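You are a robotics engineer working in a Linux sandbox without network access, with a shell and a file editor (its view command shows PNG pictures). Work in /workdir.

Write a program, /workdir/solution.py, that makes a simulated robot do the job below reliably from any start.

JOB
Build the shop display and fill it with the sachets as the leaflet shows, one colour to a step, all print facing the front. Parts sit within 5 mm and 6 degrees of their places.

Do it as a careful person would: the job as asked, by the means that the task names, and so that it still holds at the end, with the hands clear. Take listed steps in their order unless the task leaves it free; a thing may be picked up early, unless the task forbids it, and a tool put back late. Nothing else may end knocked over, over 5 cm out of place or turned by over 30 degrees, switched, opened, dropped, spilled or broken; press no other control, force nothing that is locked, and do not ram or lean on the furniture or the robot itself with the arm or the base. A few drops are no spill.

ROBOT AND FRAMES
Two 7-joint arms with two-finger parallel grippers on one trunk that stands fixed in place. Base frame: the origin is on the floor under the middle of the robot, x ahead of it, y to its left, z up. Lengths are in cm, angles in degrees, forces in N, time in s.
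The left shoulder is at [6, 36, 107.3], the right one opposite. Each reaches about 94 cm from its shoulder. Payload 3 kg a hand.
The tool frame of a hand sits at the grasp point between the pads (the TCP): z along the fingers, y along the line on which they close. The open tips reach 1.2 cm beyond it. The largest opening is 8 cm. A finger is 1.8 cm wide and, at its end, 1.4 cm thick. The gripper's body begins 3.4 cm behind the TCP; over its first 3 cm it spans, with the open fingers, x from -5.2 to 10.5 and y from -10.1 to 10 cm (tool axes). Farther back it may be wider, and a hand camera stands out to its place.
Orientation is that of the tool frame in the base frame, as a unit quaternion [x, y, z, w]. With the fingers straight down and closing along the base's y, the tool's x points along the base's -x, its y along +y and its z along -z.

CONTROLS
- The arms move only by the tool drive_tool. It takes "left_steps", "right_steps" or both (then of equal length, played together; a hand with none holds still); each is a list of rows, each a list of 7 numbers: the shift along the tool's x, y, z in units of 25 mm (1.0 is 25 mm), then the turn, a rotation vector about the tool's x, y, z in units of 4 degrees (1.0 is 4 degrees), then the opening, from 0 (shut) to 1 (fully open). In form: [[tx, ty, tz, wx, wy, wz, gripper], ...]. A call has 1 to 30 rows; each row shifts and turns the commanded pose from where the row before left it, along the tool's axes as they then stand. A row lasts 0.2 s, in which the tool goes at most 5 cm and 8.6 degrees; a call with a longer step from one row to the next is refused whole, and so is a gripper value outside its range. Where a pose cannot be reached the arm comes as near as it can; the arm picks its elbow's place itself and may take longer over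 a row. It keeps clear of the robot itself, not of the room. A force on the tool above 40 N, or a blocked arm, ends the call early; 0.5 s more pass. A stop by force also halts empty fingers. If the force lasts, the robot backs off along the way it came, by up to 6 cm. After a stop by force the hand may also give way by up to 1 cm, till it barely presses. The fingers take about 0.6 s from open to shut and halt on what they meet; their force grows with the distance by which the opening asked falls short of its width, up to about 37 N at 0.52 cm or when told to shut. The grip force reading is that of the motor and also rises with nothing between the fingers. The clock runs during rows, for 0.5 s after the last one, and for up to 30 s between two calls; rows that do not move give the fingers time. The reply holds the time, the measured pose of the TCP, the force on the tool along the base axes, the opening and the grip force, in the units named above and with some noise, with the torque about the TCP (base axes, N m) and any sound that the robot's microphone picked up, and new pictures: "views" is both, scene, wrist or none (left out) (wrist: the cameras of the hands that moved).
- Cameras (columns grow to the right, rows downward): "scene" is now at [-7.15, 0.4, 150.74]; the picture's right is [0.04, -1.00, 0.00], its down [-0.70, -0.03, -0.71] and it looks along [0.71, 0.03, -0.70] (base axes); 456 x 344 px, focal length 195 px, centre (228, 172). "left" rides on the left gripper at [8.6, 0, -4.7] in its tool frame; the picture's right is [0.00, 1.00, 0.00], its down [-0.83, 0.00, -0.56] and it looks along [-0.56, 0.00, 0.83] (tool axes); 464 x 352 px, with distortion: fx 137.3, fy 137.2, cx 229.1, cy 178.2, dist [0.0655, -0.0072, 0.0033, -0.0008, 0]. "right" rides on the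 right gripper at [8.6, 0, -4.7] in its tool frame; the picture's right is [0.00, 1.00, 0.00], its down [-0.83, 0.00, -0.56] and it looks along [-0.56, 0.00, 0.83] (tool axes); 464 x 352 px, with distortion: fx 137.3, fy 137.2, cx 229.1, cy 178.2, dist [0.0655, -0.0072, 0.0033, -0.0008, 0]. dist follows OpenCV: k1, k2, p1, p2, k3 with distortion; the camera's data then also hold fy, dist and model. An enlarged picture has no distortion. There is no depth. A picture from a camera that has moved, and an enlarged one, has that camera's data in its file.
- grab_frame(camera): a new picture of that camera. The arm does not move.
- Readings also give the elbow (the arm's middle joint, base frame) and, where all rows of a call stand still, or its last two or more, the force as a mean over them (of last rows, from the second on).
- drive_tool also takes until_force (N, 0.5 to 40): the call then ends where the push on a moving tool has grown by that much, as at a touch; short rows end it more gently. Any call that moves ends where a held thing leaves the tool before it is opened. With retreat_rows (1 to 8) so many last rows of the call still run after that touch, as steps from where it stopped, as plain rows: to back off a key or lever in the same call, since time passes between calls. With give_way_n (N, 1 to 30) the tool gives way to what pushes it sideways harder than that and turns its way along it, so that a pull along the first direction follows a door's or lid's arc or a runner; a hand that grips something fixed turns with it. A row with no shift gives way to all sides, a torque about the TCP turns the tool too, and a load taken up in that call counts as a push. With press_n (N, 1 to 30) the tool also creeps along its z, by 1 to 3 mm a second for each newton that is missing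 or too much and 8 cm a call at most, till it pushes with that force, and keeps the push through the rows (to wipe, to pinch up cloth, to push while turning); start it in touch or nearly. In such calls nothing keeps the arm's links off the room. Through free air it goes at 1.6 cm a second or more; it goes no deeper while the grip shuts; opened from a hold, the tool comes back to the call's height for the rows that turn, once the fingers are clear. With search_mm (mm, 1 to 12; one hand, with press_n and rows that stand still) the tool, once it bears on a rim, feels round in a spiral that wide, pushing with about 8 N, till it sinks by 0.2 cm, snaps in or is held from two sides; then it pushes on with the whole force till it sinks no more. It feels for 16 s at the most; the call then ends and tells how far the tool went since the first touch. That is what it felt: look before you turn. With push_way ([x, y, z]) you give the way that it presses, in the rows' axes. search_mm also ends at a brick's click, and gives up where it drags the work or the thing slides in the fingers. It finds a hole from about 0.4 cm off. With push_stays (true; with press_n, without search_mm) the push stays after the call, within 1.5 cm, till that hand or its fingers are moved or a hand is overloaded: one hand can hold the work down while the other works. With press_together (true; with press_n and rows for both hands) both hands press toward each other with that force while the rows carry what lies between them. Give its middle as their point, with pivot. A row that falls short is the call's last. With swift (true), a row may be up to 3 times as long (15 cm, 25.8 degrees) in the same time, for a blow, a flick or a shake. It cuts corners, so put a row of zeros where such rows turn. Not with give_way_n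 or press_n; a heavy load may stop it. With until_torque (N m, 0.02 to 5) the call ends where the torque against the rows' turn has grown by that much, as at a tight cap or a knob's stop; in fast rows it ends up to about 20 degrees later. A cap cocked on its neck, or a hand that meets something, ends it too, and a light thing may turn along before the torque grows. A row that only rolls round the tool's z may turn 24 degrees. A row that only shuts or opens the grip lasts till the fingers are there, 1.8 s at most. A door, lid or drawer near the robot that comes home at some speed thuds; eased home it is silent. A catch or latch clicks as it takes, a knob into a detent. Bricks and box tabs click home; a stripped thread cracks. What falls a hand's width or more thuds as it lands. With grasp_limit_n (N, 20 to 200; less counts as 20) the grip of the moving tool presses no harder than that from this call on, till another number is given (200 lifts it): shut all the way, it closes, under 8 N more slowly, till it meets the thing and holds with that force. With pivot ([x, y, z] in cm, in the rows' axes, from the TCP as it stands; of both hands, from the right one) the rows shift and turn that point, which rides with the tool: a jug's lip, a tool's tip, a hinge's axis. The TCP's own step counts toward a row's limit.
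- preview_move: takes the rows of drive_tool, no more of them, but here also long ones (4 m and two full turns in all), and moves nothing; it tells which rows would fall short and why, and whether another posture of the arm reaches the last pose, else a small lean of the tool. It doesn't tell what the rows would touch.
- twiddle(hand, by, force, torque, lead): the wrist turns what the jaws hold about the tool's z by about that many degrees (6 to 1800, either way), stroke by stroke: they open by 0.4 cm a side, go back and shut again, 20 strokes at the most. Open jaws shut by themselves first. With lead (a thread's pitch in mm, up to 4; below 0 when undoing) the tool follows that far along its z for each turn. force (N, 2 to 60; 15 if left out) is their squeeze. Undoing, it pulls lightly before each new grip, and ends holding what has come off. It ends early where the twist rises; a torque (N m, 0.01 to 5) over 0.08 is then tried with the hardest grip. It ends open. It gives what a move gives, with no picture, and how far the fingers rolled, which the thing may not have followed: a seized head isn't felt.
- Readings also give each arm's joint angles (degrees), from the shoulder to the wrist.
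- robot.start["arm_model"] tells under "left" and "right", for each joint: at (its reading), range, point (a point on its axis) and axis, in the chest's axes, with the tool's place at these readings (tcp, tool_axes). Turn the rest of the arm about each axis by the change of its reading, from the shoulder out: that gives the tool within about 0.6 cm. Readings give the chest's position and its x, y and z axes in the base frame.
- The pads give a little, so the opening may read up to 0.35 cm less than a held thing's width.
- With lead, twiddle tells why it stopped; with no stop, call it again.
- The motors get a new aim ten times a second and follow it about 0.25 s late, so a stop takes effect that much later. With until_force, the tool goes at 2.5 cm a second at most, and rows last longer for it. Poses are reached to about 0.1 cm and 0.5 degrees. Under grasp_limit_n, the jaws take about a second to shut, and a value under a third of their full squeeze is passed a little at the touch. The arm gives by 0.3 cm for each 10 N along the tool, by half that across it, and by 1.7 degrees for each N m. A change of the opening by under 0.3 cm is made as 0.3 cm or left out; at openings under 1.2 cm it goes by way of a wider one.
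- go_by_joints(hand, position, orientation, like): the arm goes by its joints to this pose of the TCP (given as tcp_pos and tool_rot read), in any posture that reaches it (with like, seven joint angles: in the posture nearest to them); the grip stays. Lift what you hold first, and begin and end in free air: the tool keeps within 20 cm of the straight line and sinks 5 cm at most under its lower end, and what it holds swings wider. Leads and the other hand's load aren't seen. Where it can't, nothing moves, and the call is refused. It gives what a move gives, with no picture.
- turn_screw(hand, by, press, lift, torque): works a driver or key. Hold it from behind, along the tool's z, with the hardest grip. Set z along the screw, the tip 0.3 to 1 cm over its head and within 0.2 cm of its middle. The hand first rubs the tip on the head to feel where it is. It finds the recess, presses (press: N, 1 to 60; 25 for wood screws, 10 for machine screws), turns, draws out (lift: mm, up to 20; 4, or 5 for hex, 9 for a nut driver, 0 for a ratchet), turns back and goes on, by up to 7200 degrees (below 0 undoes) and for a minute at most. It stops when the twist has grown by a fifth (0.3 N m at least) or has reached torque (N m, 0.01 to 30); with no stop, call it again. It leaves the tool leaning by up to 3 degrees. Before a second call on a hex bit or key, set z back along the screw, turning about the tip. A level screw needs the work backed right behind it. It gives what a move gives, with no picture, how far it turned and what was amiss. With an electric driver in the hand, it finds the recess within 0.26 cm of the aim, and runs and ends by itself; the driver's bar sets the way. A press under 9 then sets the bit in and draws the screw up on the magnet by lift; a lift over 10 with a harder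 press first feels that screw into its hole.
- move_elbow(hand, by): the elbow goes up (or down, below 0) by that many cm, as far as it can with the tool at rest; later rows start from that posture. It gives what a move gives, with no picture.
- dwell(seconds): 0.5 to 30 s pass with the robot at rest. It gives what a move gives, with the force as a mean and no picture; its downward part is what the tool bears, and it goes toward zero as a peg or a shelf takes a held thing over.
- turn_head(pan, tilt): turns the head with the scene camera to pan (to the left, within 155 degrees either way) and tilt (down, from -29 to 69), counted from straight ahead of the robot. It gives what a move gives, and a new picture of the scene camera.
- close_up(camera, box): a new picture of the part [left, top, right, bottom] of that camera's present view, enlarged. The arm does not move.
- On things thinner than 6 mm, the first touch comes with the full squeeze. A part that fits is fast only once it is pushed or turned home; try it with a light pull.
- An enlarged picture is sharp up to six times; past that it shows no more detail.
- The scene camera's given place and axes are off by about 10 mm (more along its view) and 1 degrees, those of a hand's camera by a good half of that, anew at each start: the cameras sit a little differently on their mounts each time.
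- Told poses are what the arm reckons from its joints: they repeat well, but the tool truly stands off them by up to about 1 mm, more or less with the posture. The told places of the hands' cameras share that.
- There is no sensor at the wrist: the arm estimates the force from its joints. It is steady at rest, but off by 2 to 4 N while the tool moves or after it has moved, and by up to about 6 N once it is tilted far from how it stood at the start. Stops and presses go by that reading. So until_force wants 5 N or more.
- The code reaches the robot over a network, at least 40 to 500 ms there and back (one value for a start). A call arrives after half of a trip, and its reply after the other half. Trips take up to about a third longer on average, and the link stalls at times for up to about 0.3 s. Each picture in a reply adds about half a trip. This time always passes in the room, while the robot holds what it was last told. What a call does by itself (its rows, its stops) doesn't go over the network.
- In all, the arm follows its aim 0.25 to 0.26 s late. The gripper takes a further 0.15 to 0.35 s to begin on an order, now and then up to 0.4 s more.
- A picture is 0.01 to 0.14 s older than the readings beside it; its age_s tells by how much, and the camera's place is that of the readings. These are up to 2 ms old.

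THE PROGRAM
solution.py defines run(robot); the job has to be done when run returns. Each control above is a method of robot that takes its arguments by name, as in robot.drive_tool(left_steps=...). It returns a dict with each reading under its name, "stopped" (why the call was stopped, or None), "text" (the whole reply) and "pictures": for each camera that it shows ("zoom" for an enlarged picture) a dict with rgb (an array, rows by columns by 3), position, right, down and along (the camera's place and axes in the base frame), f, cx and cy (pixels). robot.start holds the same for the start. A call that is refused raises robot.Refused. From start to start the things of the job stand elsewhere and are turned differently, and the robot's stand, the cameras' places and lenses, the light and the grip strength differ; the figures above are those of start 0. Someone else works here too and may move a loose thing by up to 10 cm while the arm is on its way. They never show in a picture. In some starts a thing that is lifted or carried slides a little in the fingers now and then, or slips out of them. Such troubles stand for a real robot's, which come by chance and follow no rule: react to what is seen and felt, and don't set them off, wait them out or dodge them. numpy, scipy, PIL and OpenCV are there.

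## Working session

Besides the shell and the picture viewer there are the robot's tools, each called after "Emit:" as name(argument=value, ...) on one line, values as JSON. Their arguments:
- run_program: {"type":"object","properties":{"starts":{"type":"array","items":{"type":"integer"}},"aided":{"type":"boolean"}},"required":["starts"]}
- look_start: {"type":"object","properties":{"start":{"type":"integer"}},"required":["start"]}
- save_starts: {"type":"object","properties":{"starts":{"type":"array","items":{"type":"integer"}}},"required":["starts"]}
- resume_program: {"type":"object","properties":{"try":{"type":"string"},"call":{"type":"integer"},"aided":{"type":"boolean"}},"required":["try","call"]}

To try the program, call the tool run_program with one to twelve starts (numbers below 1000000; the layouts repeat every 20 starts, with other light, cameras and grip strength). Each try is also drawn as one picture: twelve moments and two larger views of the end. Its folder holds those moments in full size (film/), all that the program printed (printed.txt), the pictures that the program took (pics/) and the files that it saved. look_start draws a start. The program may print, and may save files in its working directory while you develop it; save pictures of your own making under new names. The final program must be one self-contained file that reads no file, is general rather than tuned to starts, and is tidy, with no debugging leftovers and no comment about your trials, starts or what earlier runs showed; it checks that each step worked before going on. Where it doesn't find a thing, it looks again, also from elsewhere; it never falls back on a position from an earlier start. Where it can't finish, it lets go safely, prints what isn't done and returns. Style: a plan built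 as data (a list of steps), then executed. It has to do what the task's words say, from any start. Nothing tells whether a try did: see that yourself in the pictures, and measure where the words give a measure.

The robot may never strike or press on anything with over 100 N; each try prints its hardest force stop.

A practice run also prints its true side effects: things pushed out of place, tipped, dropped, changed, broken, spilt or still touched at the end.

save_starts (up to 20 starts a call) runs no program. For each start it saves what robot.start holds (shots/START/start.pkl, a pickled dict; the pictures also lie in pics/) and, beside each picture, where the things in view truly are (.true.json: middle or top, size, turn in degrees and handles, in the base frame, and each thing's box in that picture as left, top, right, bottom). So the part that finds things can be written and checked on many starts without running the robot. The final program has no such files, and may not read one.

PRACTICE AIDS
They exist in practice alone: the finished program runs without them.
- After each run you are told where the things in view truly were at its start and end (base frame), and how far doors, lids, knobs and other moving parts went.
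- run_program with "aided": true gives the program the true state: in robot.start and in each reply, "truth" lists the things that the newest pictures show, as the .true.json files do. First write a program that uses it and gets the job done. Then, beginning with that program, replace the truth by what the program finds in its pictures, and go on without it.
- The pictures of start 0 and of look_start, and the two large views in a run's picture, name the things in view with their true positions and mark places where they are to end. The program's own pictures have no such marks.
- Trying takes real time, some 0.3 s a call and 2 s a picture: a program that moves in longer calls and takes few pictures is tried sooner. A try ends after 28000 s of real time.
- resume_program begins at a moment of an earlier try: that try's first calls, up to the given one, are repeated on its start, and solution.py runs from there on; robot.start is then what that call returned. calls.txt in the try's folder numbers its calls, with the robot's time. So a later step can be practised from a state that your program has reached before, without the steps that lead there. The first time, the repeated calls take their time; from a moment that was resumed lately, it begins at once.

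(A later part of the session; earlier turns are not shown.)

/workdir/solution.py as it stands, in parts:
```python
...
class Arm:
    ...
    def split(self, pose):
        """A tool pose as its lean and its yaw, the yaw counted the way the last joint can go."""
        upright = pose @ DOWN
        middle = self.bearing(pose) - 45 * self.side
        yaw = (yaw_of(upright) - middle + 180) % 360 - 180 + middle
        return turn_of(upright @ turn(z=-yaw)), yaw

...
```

View /workdir/pics/ends40.png

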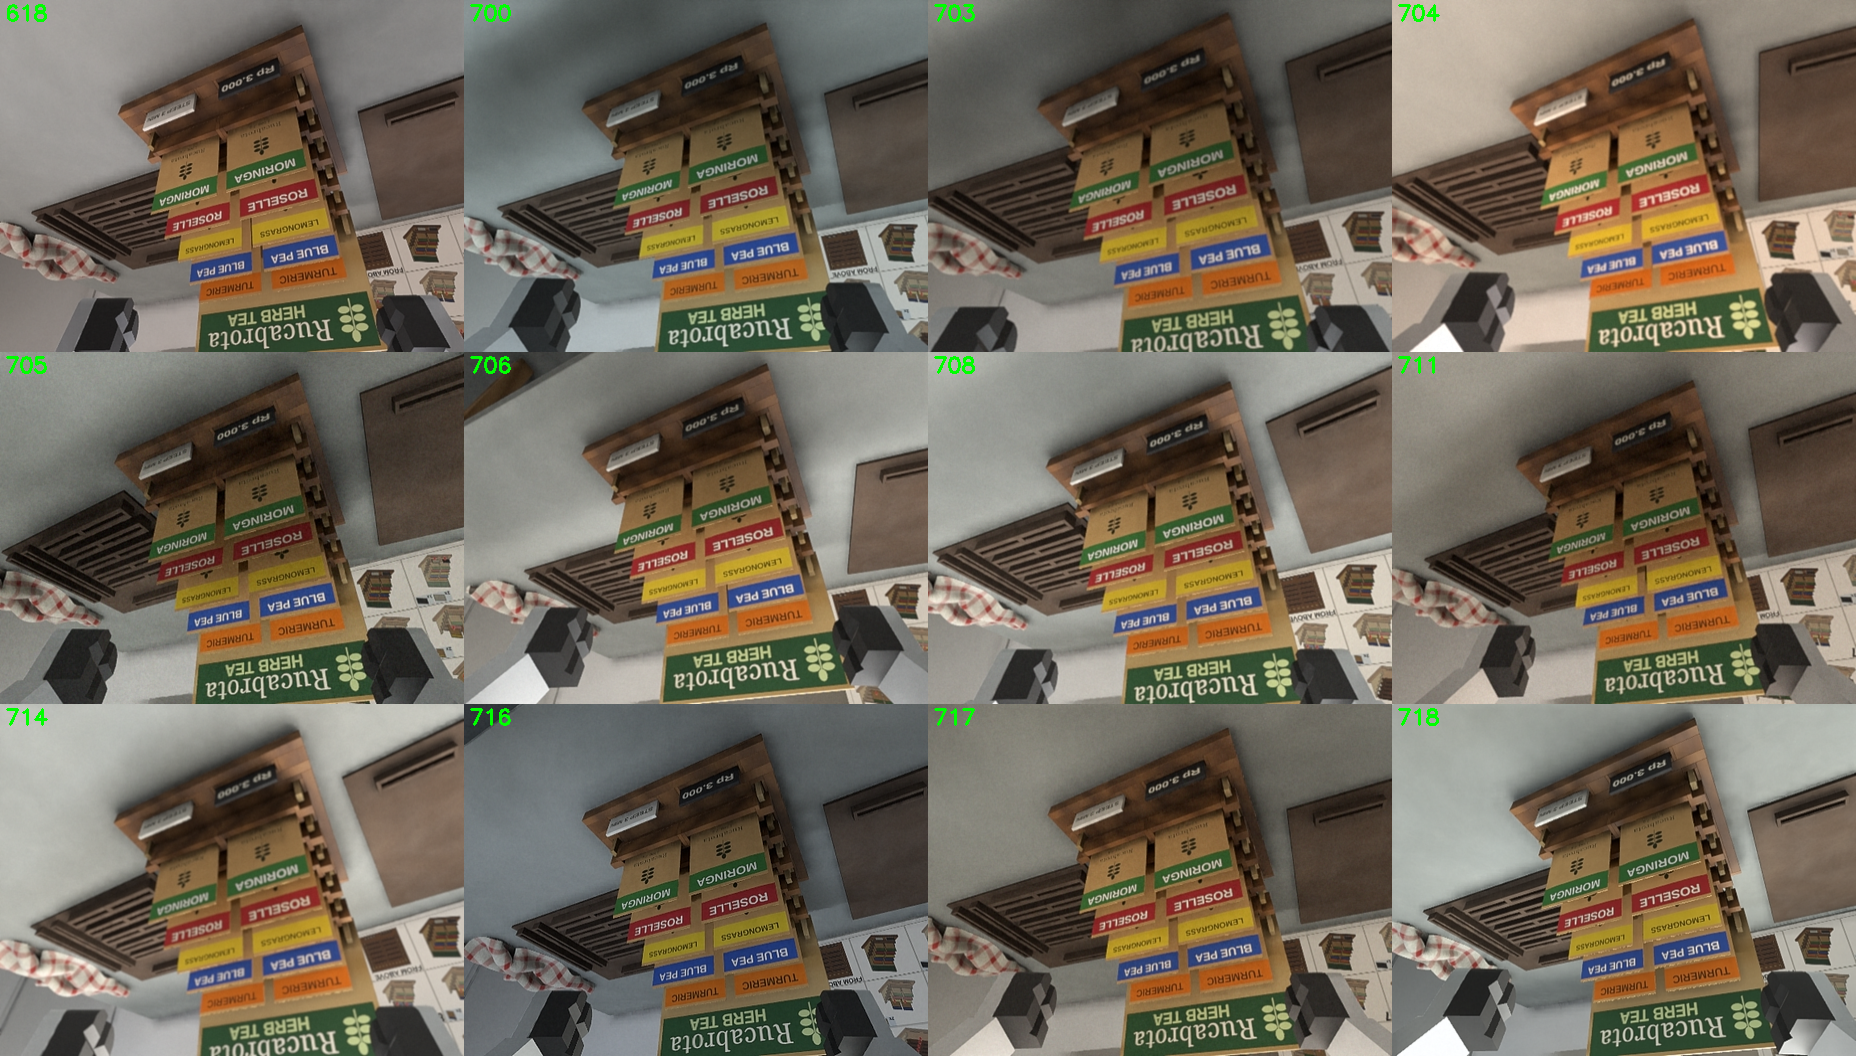

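View /workdir/runs/048_start708/film.png

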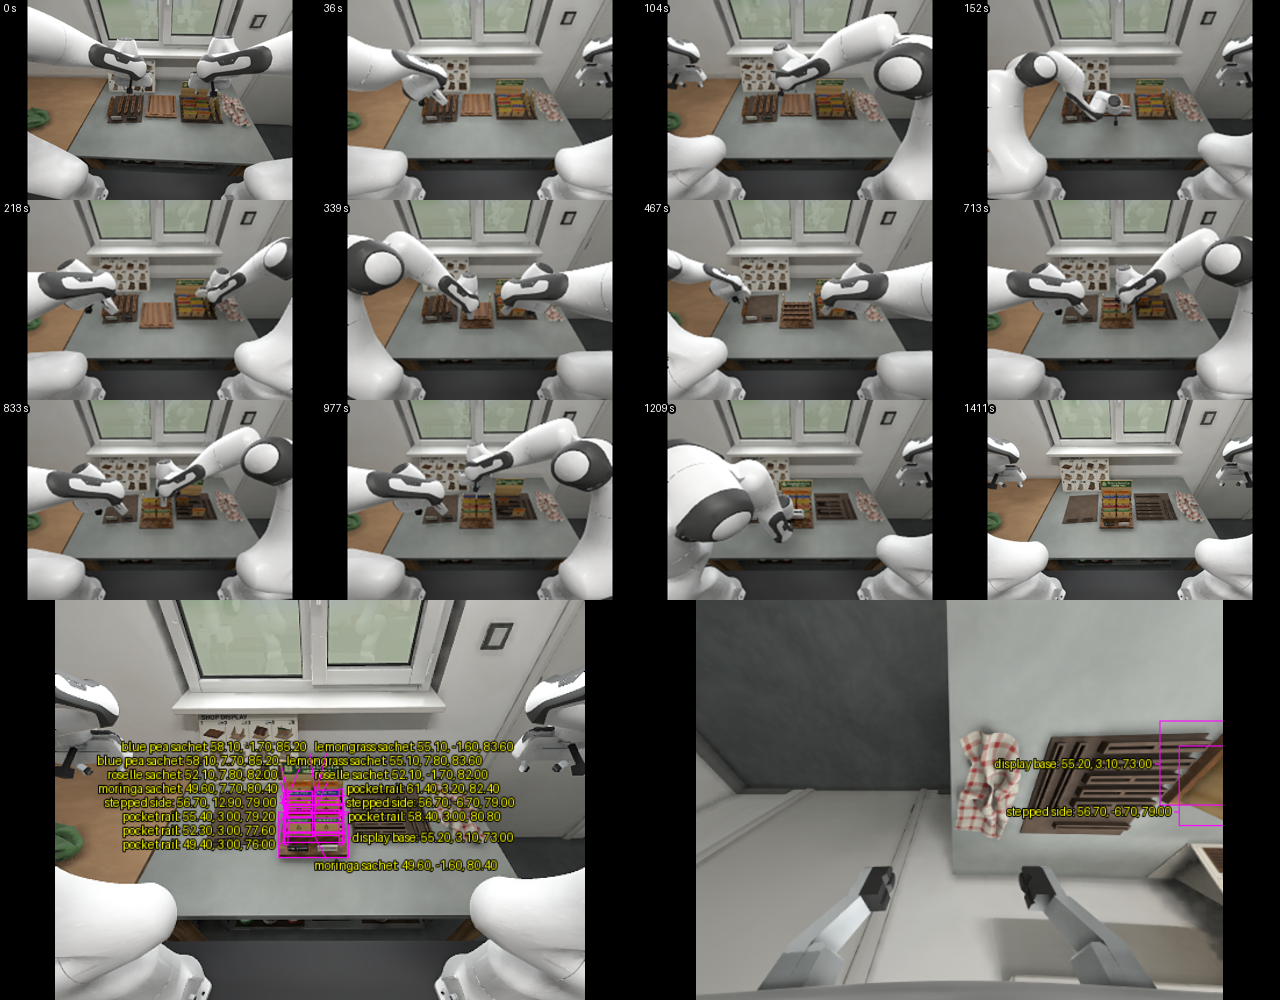

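```bash
cd /workdir && python3 - <<'E'
import glob,cv2,numpy as np
rows=[]
for s in (700,703,705):
    fs=sorted(glob.glob(f'runs/048_start{s}/pics/*_zoom.png'),key=lambda f:int(f.split('/')[-1].split('_')[0]))
    rows.append(np.hstack([cv2.resize(cv2.imread(f)[20:170,100:360][::-1,::-1],None,fx=2.6,fy=2.6,interpolation=cv2.INTER_CUBIC) for f in fs[-2:]]))
cv2.imwrite('pics/tags48.png',np.vstack(rows))
E
cut -d' ' -f4- runs/048_start708/calls.txt | sort | uniq -c; cat runs/048_start708/printed.txt; head -8 solution.py; tail -14 solution.py
```

```text
    167 close_up
    371 drive_tool
      3 go_by_joints
    123 preview_move
      1 turn_head
The parts sit within 3.0 mm and 3.5 degrees of their places.
The display is built and filled.
"""Builds the stepped shop display from its leaflet and fills it with the sachets.

Every thing is modelled as a few coloured boxes. The model is fitted to the edges in the
pictures before each grip, before each insertion and after each release.
Lengths are in cm, angles in degrees, poses are 4 x 4 matrices in the robot's base frame.
"""
import itertools

    ("check the display", Builder.check_display, ()),
    ("take the hands clear", Builder.clear_hands, ()),
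]


def run(robot):
    builder = Builder(robot)
    for number, (_, action, arguments) in enumerate(PLAN):
        if not builder.carry_out(action, arguments):
            builder.lost.clear()
            builder.carry_out(Builder.give_up, ())
            print("Not done:", "; ".join(name for name, _, _ in PLAN[number:]))
            return
    print("The display is built and filled.")
```

View /workdir/pics/tags48.png

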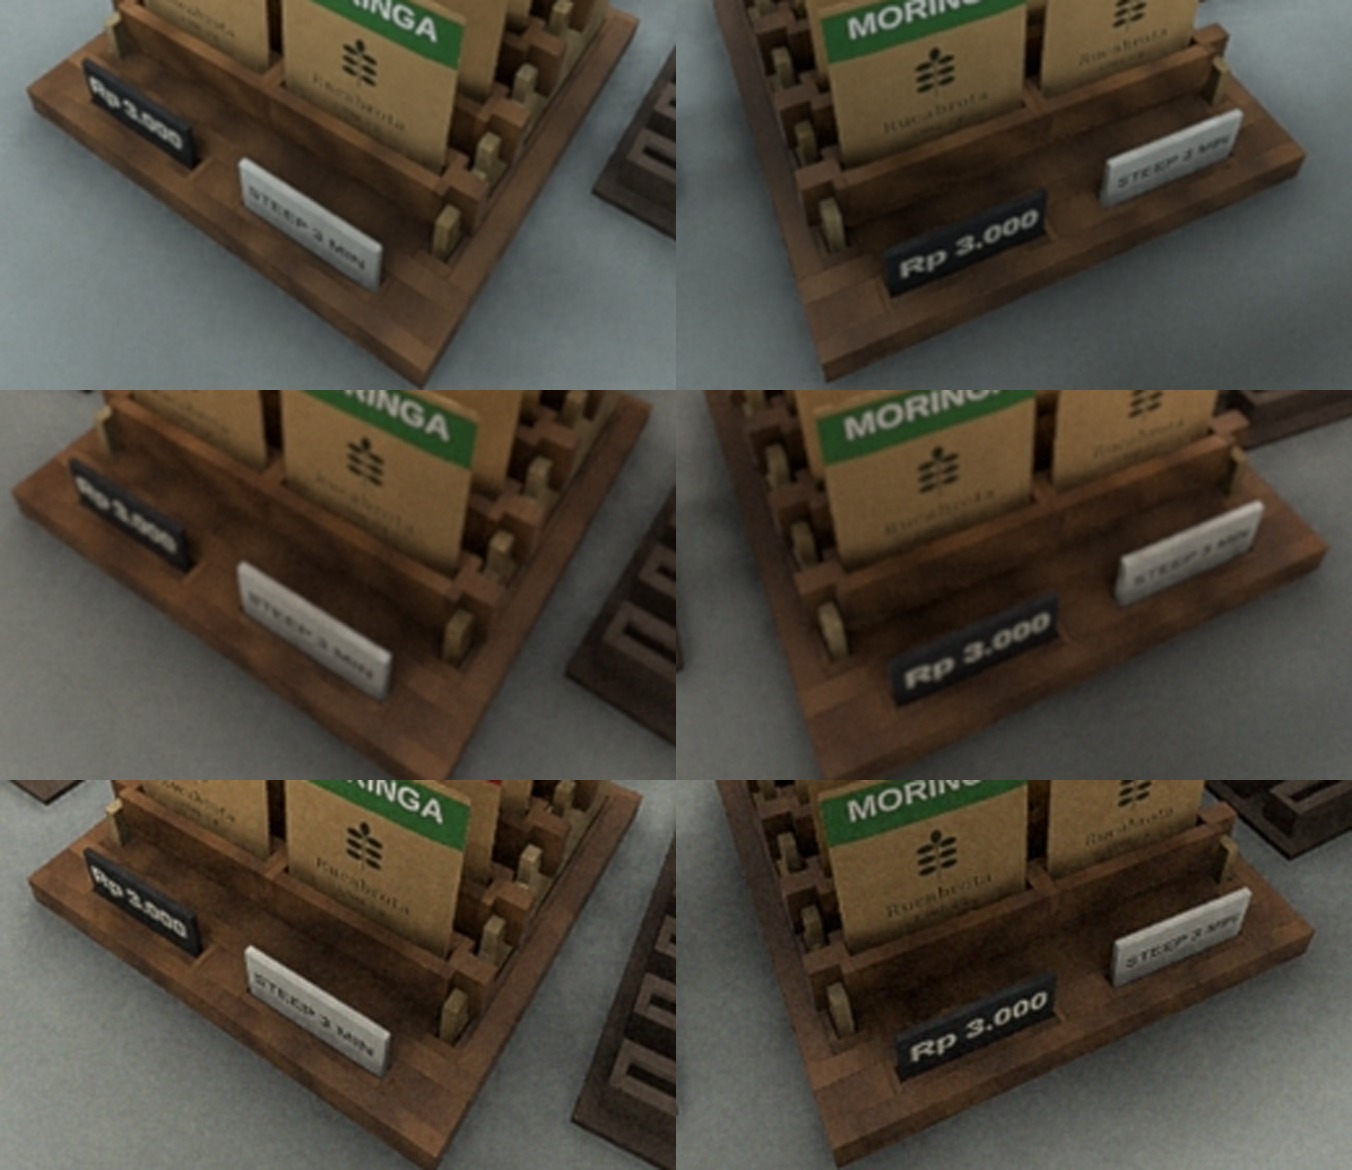

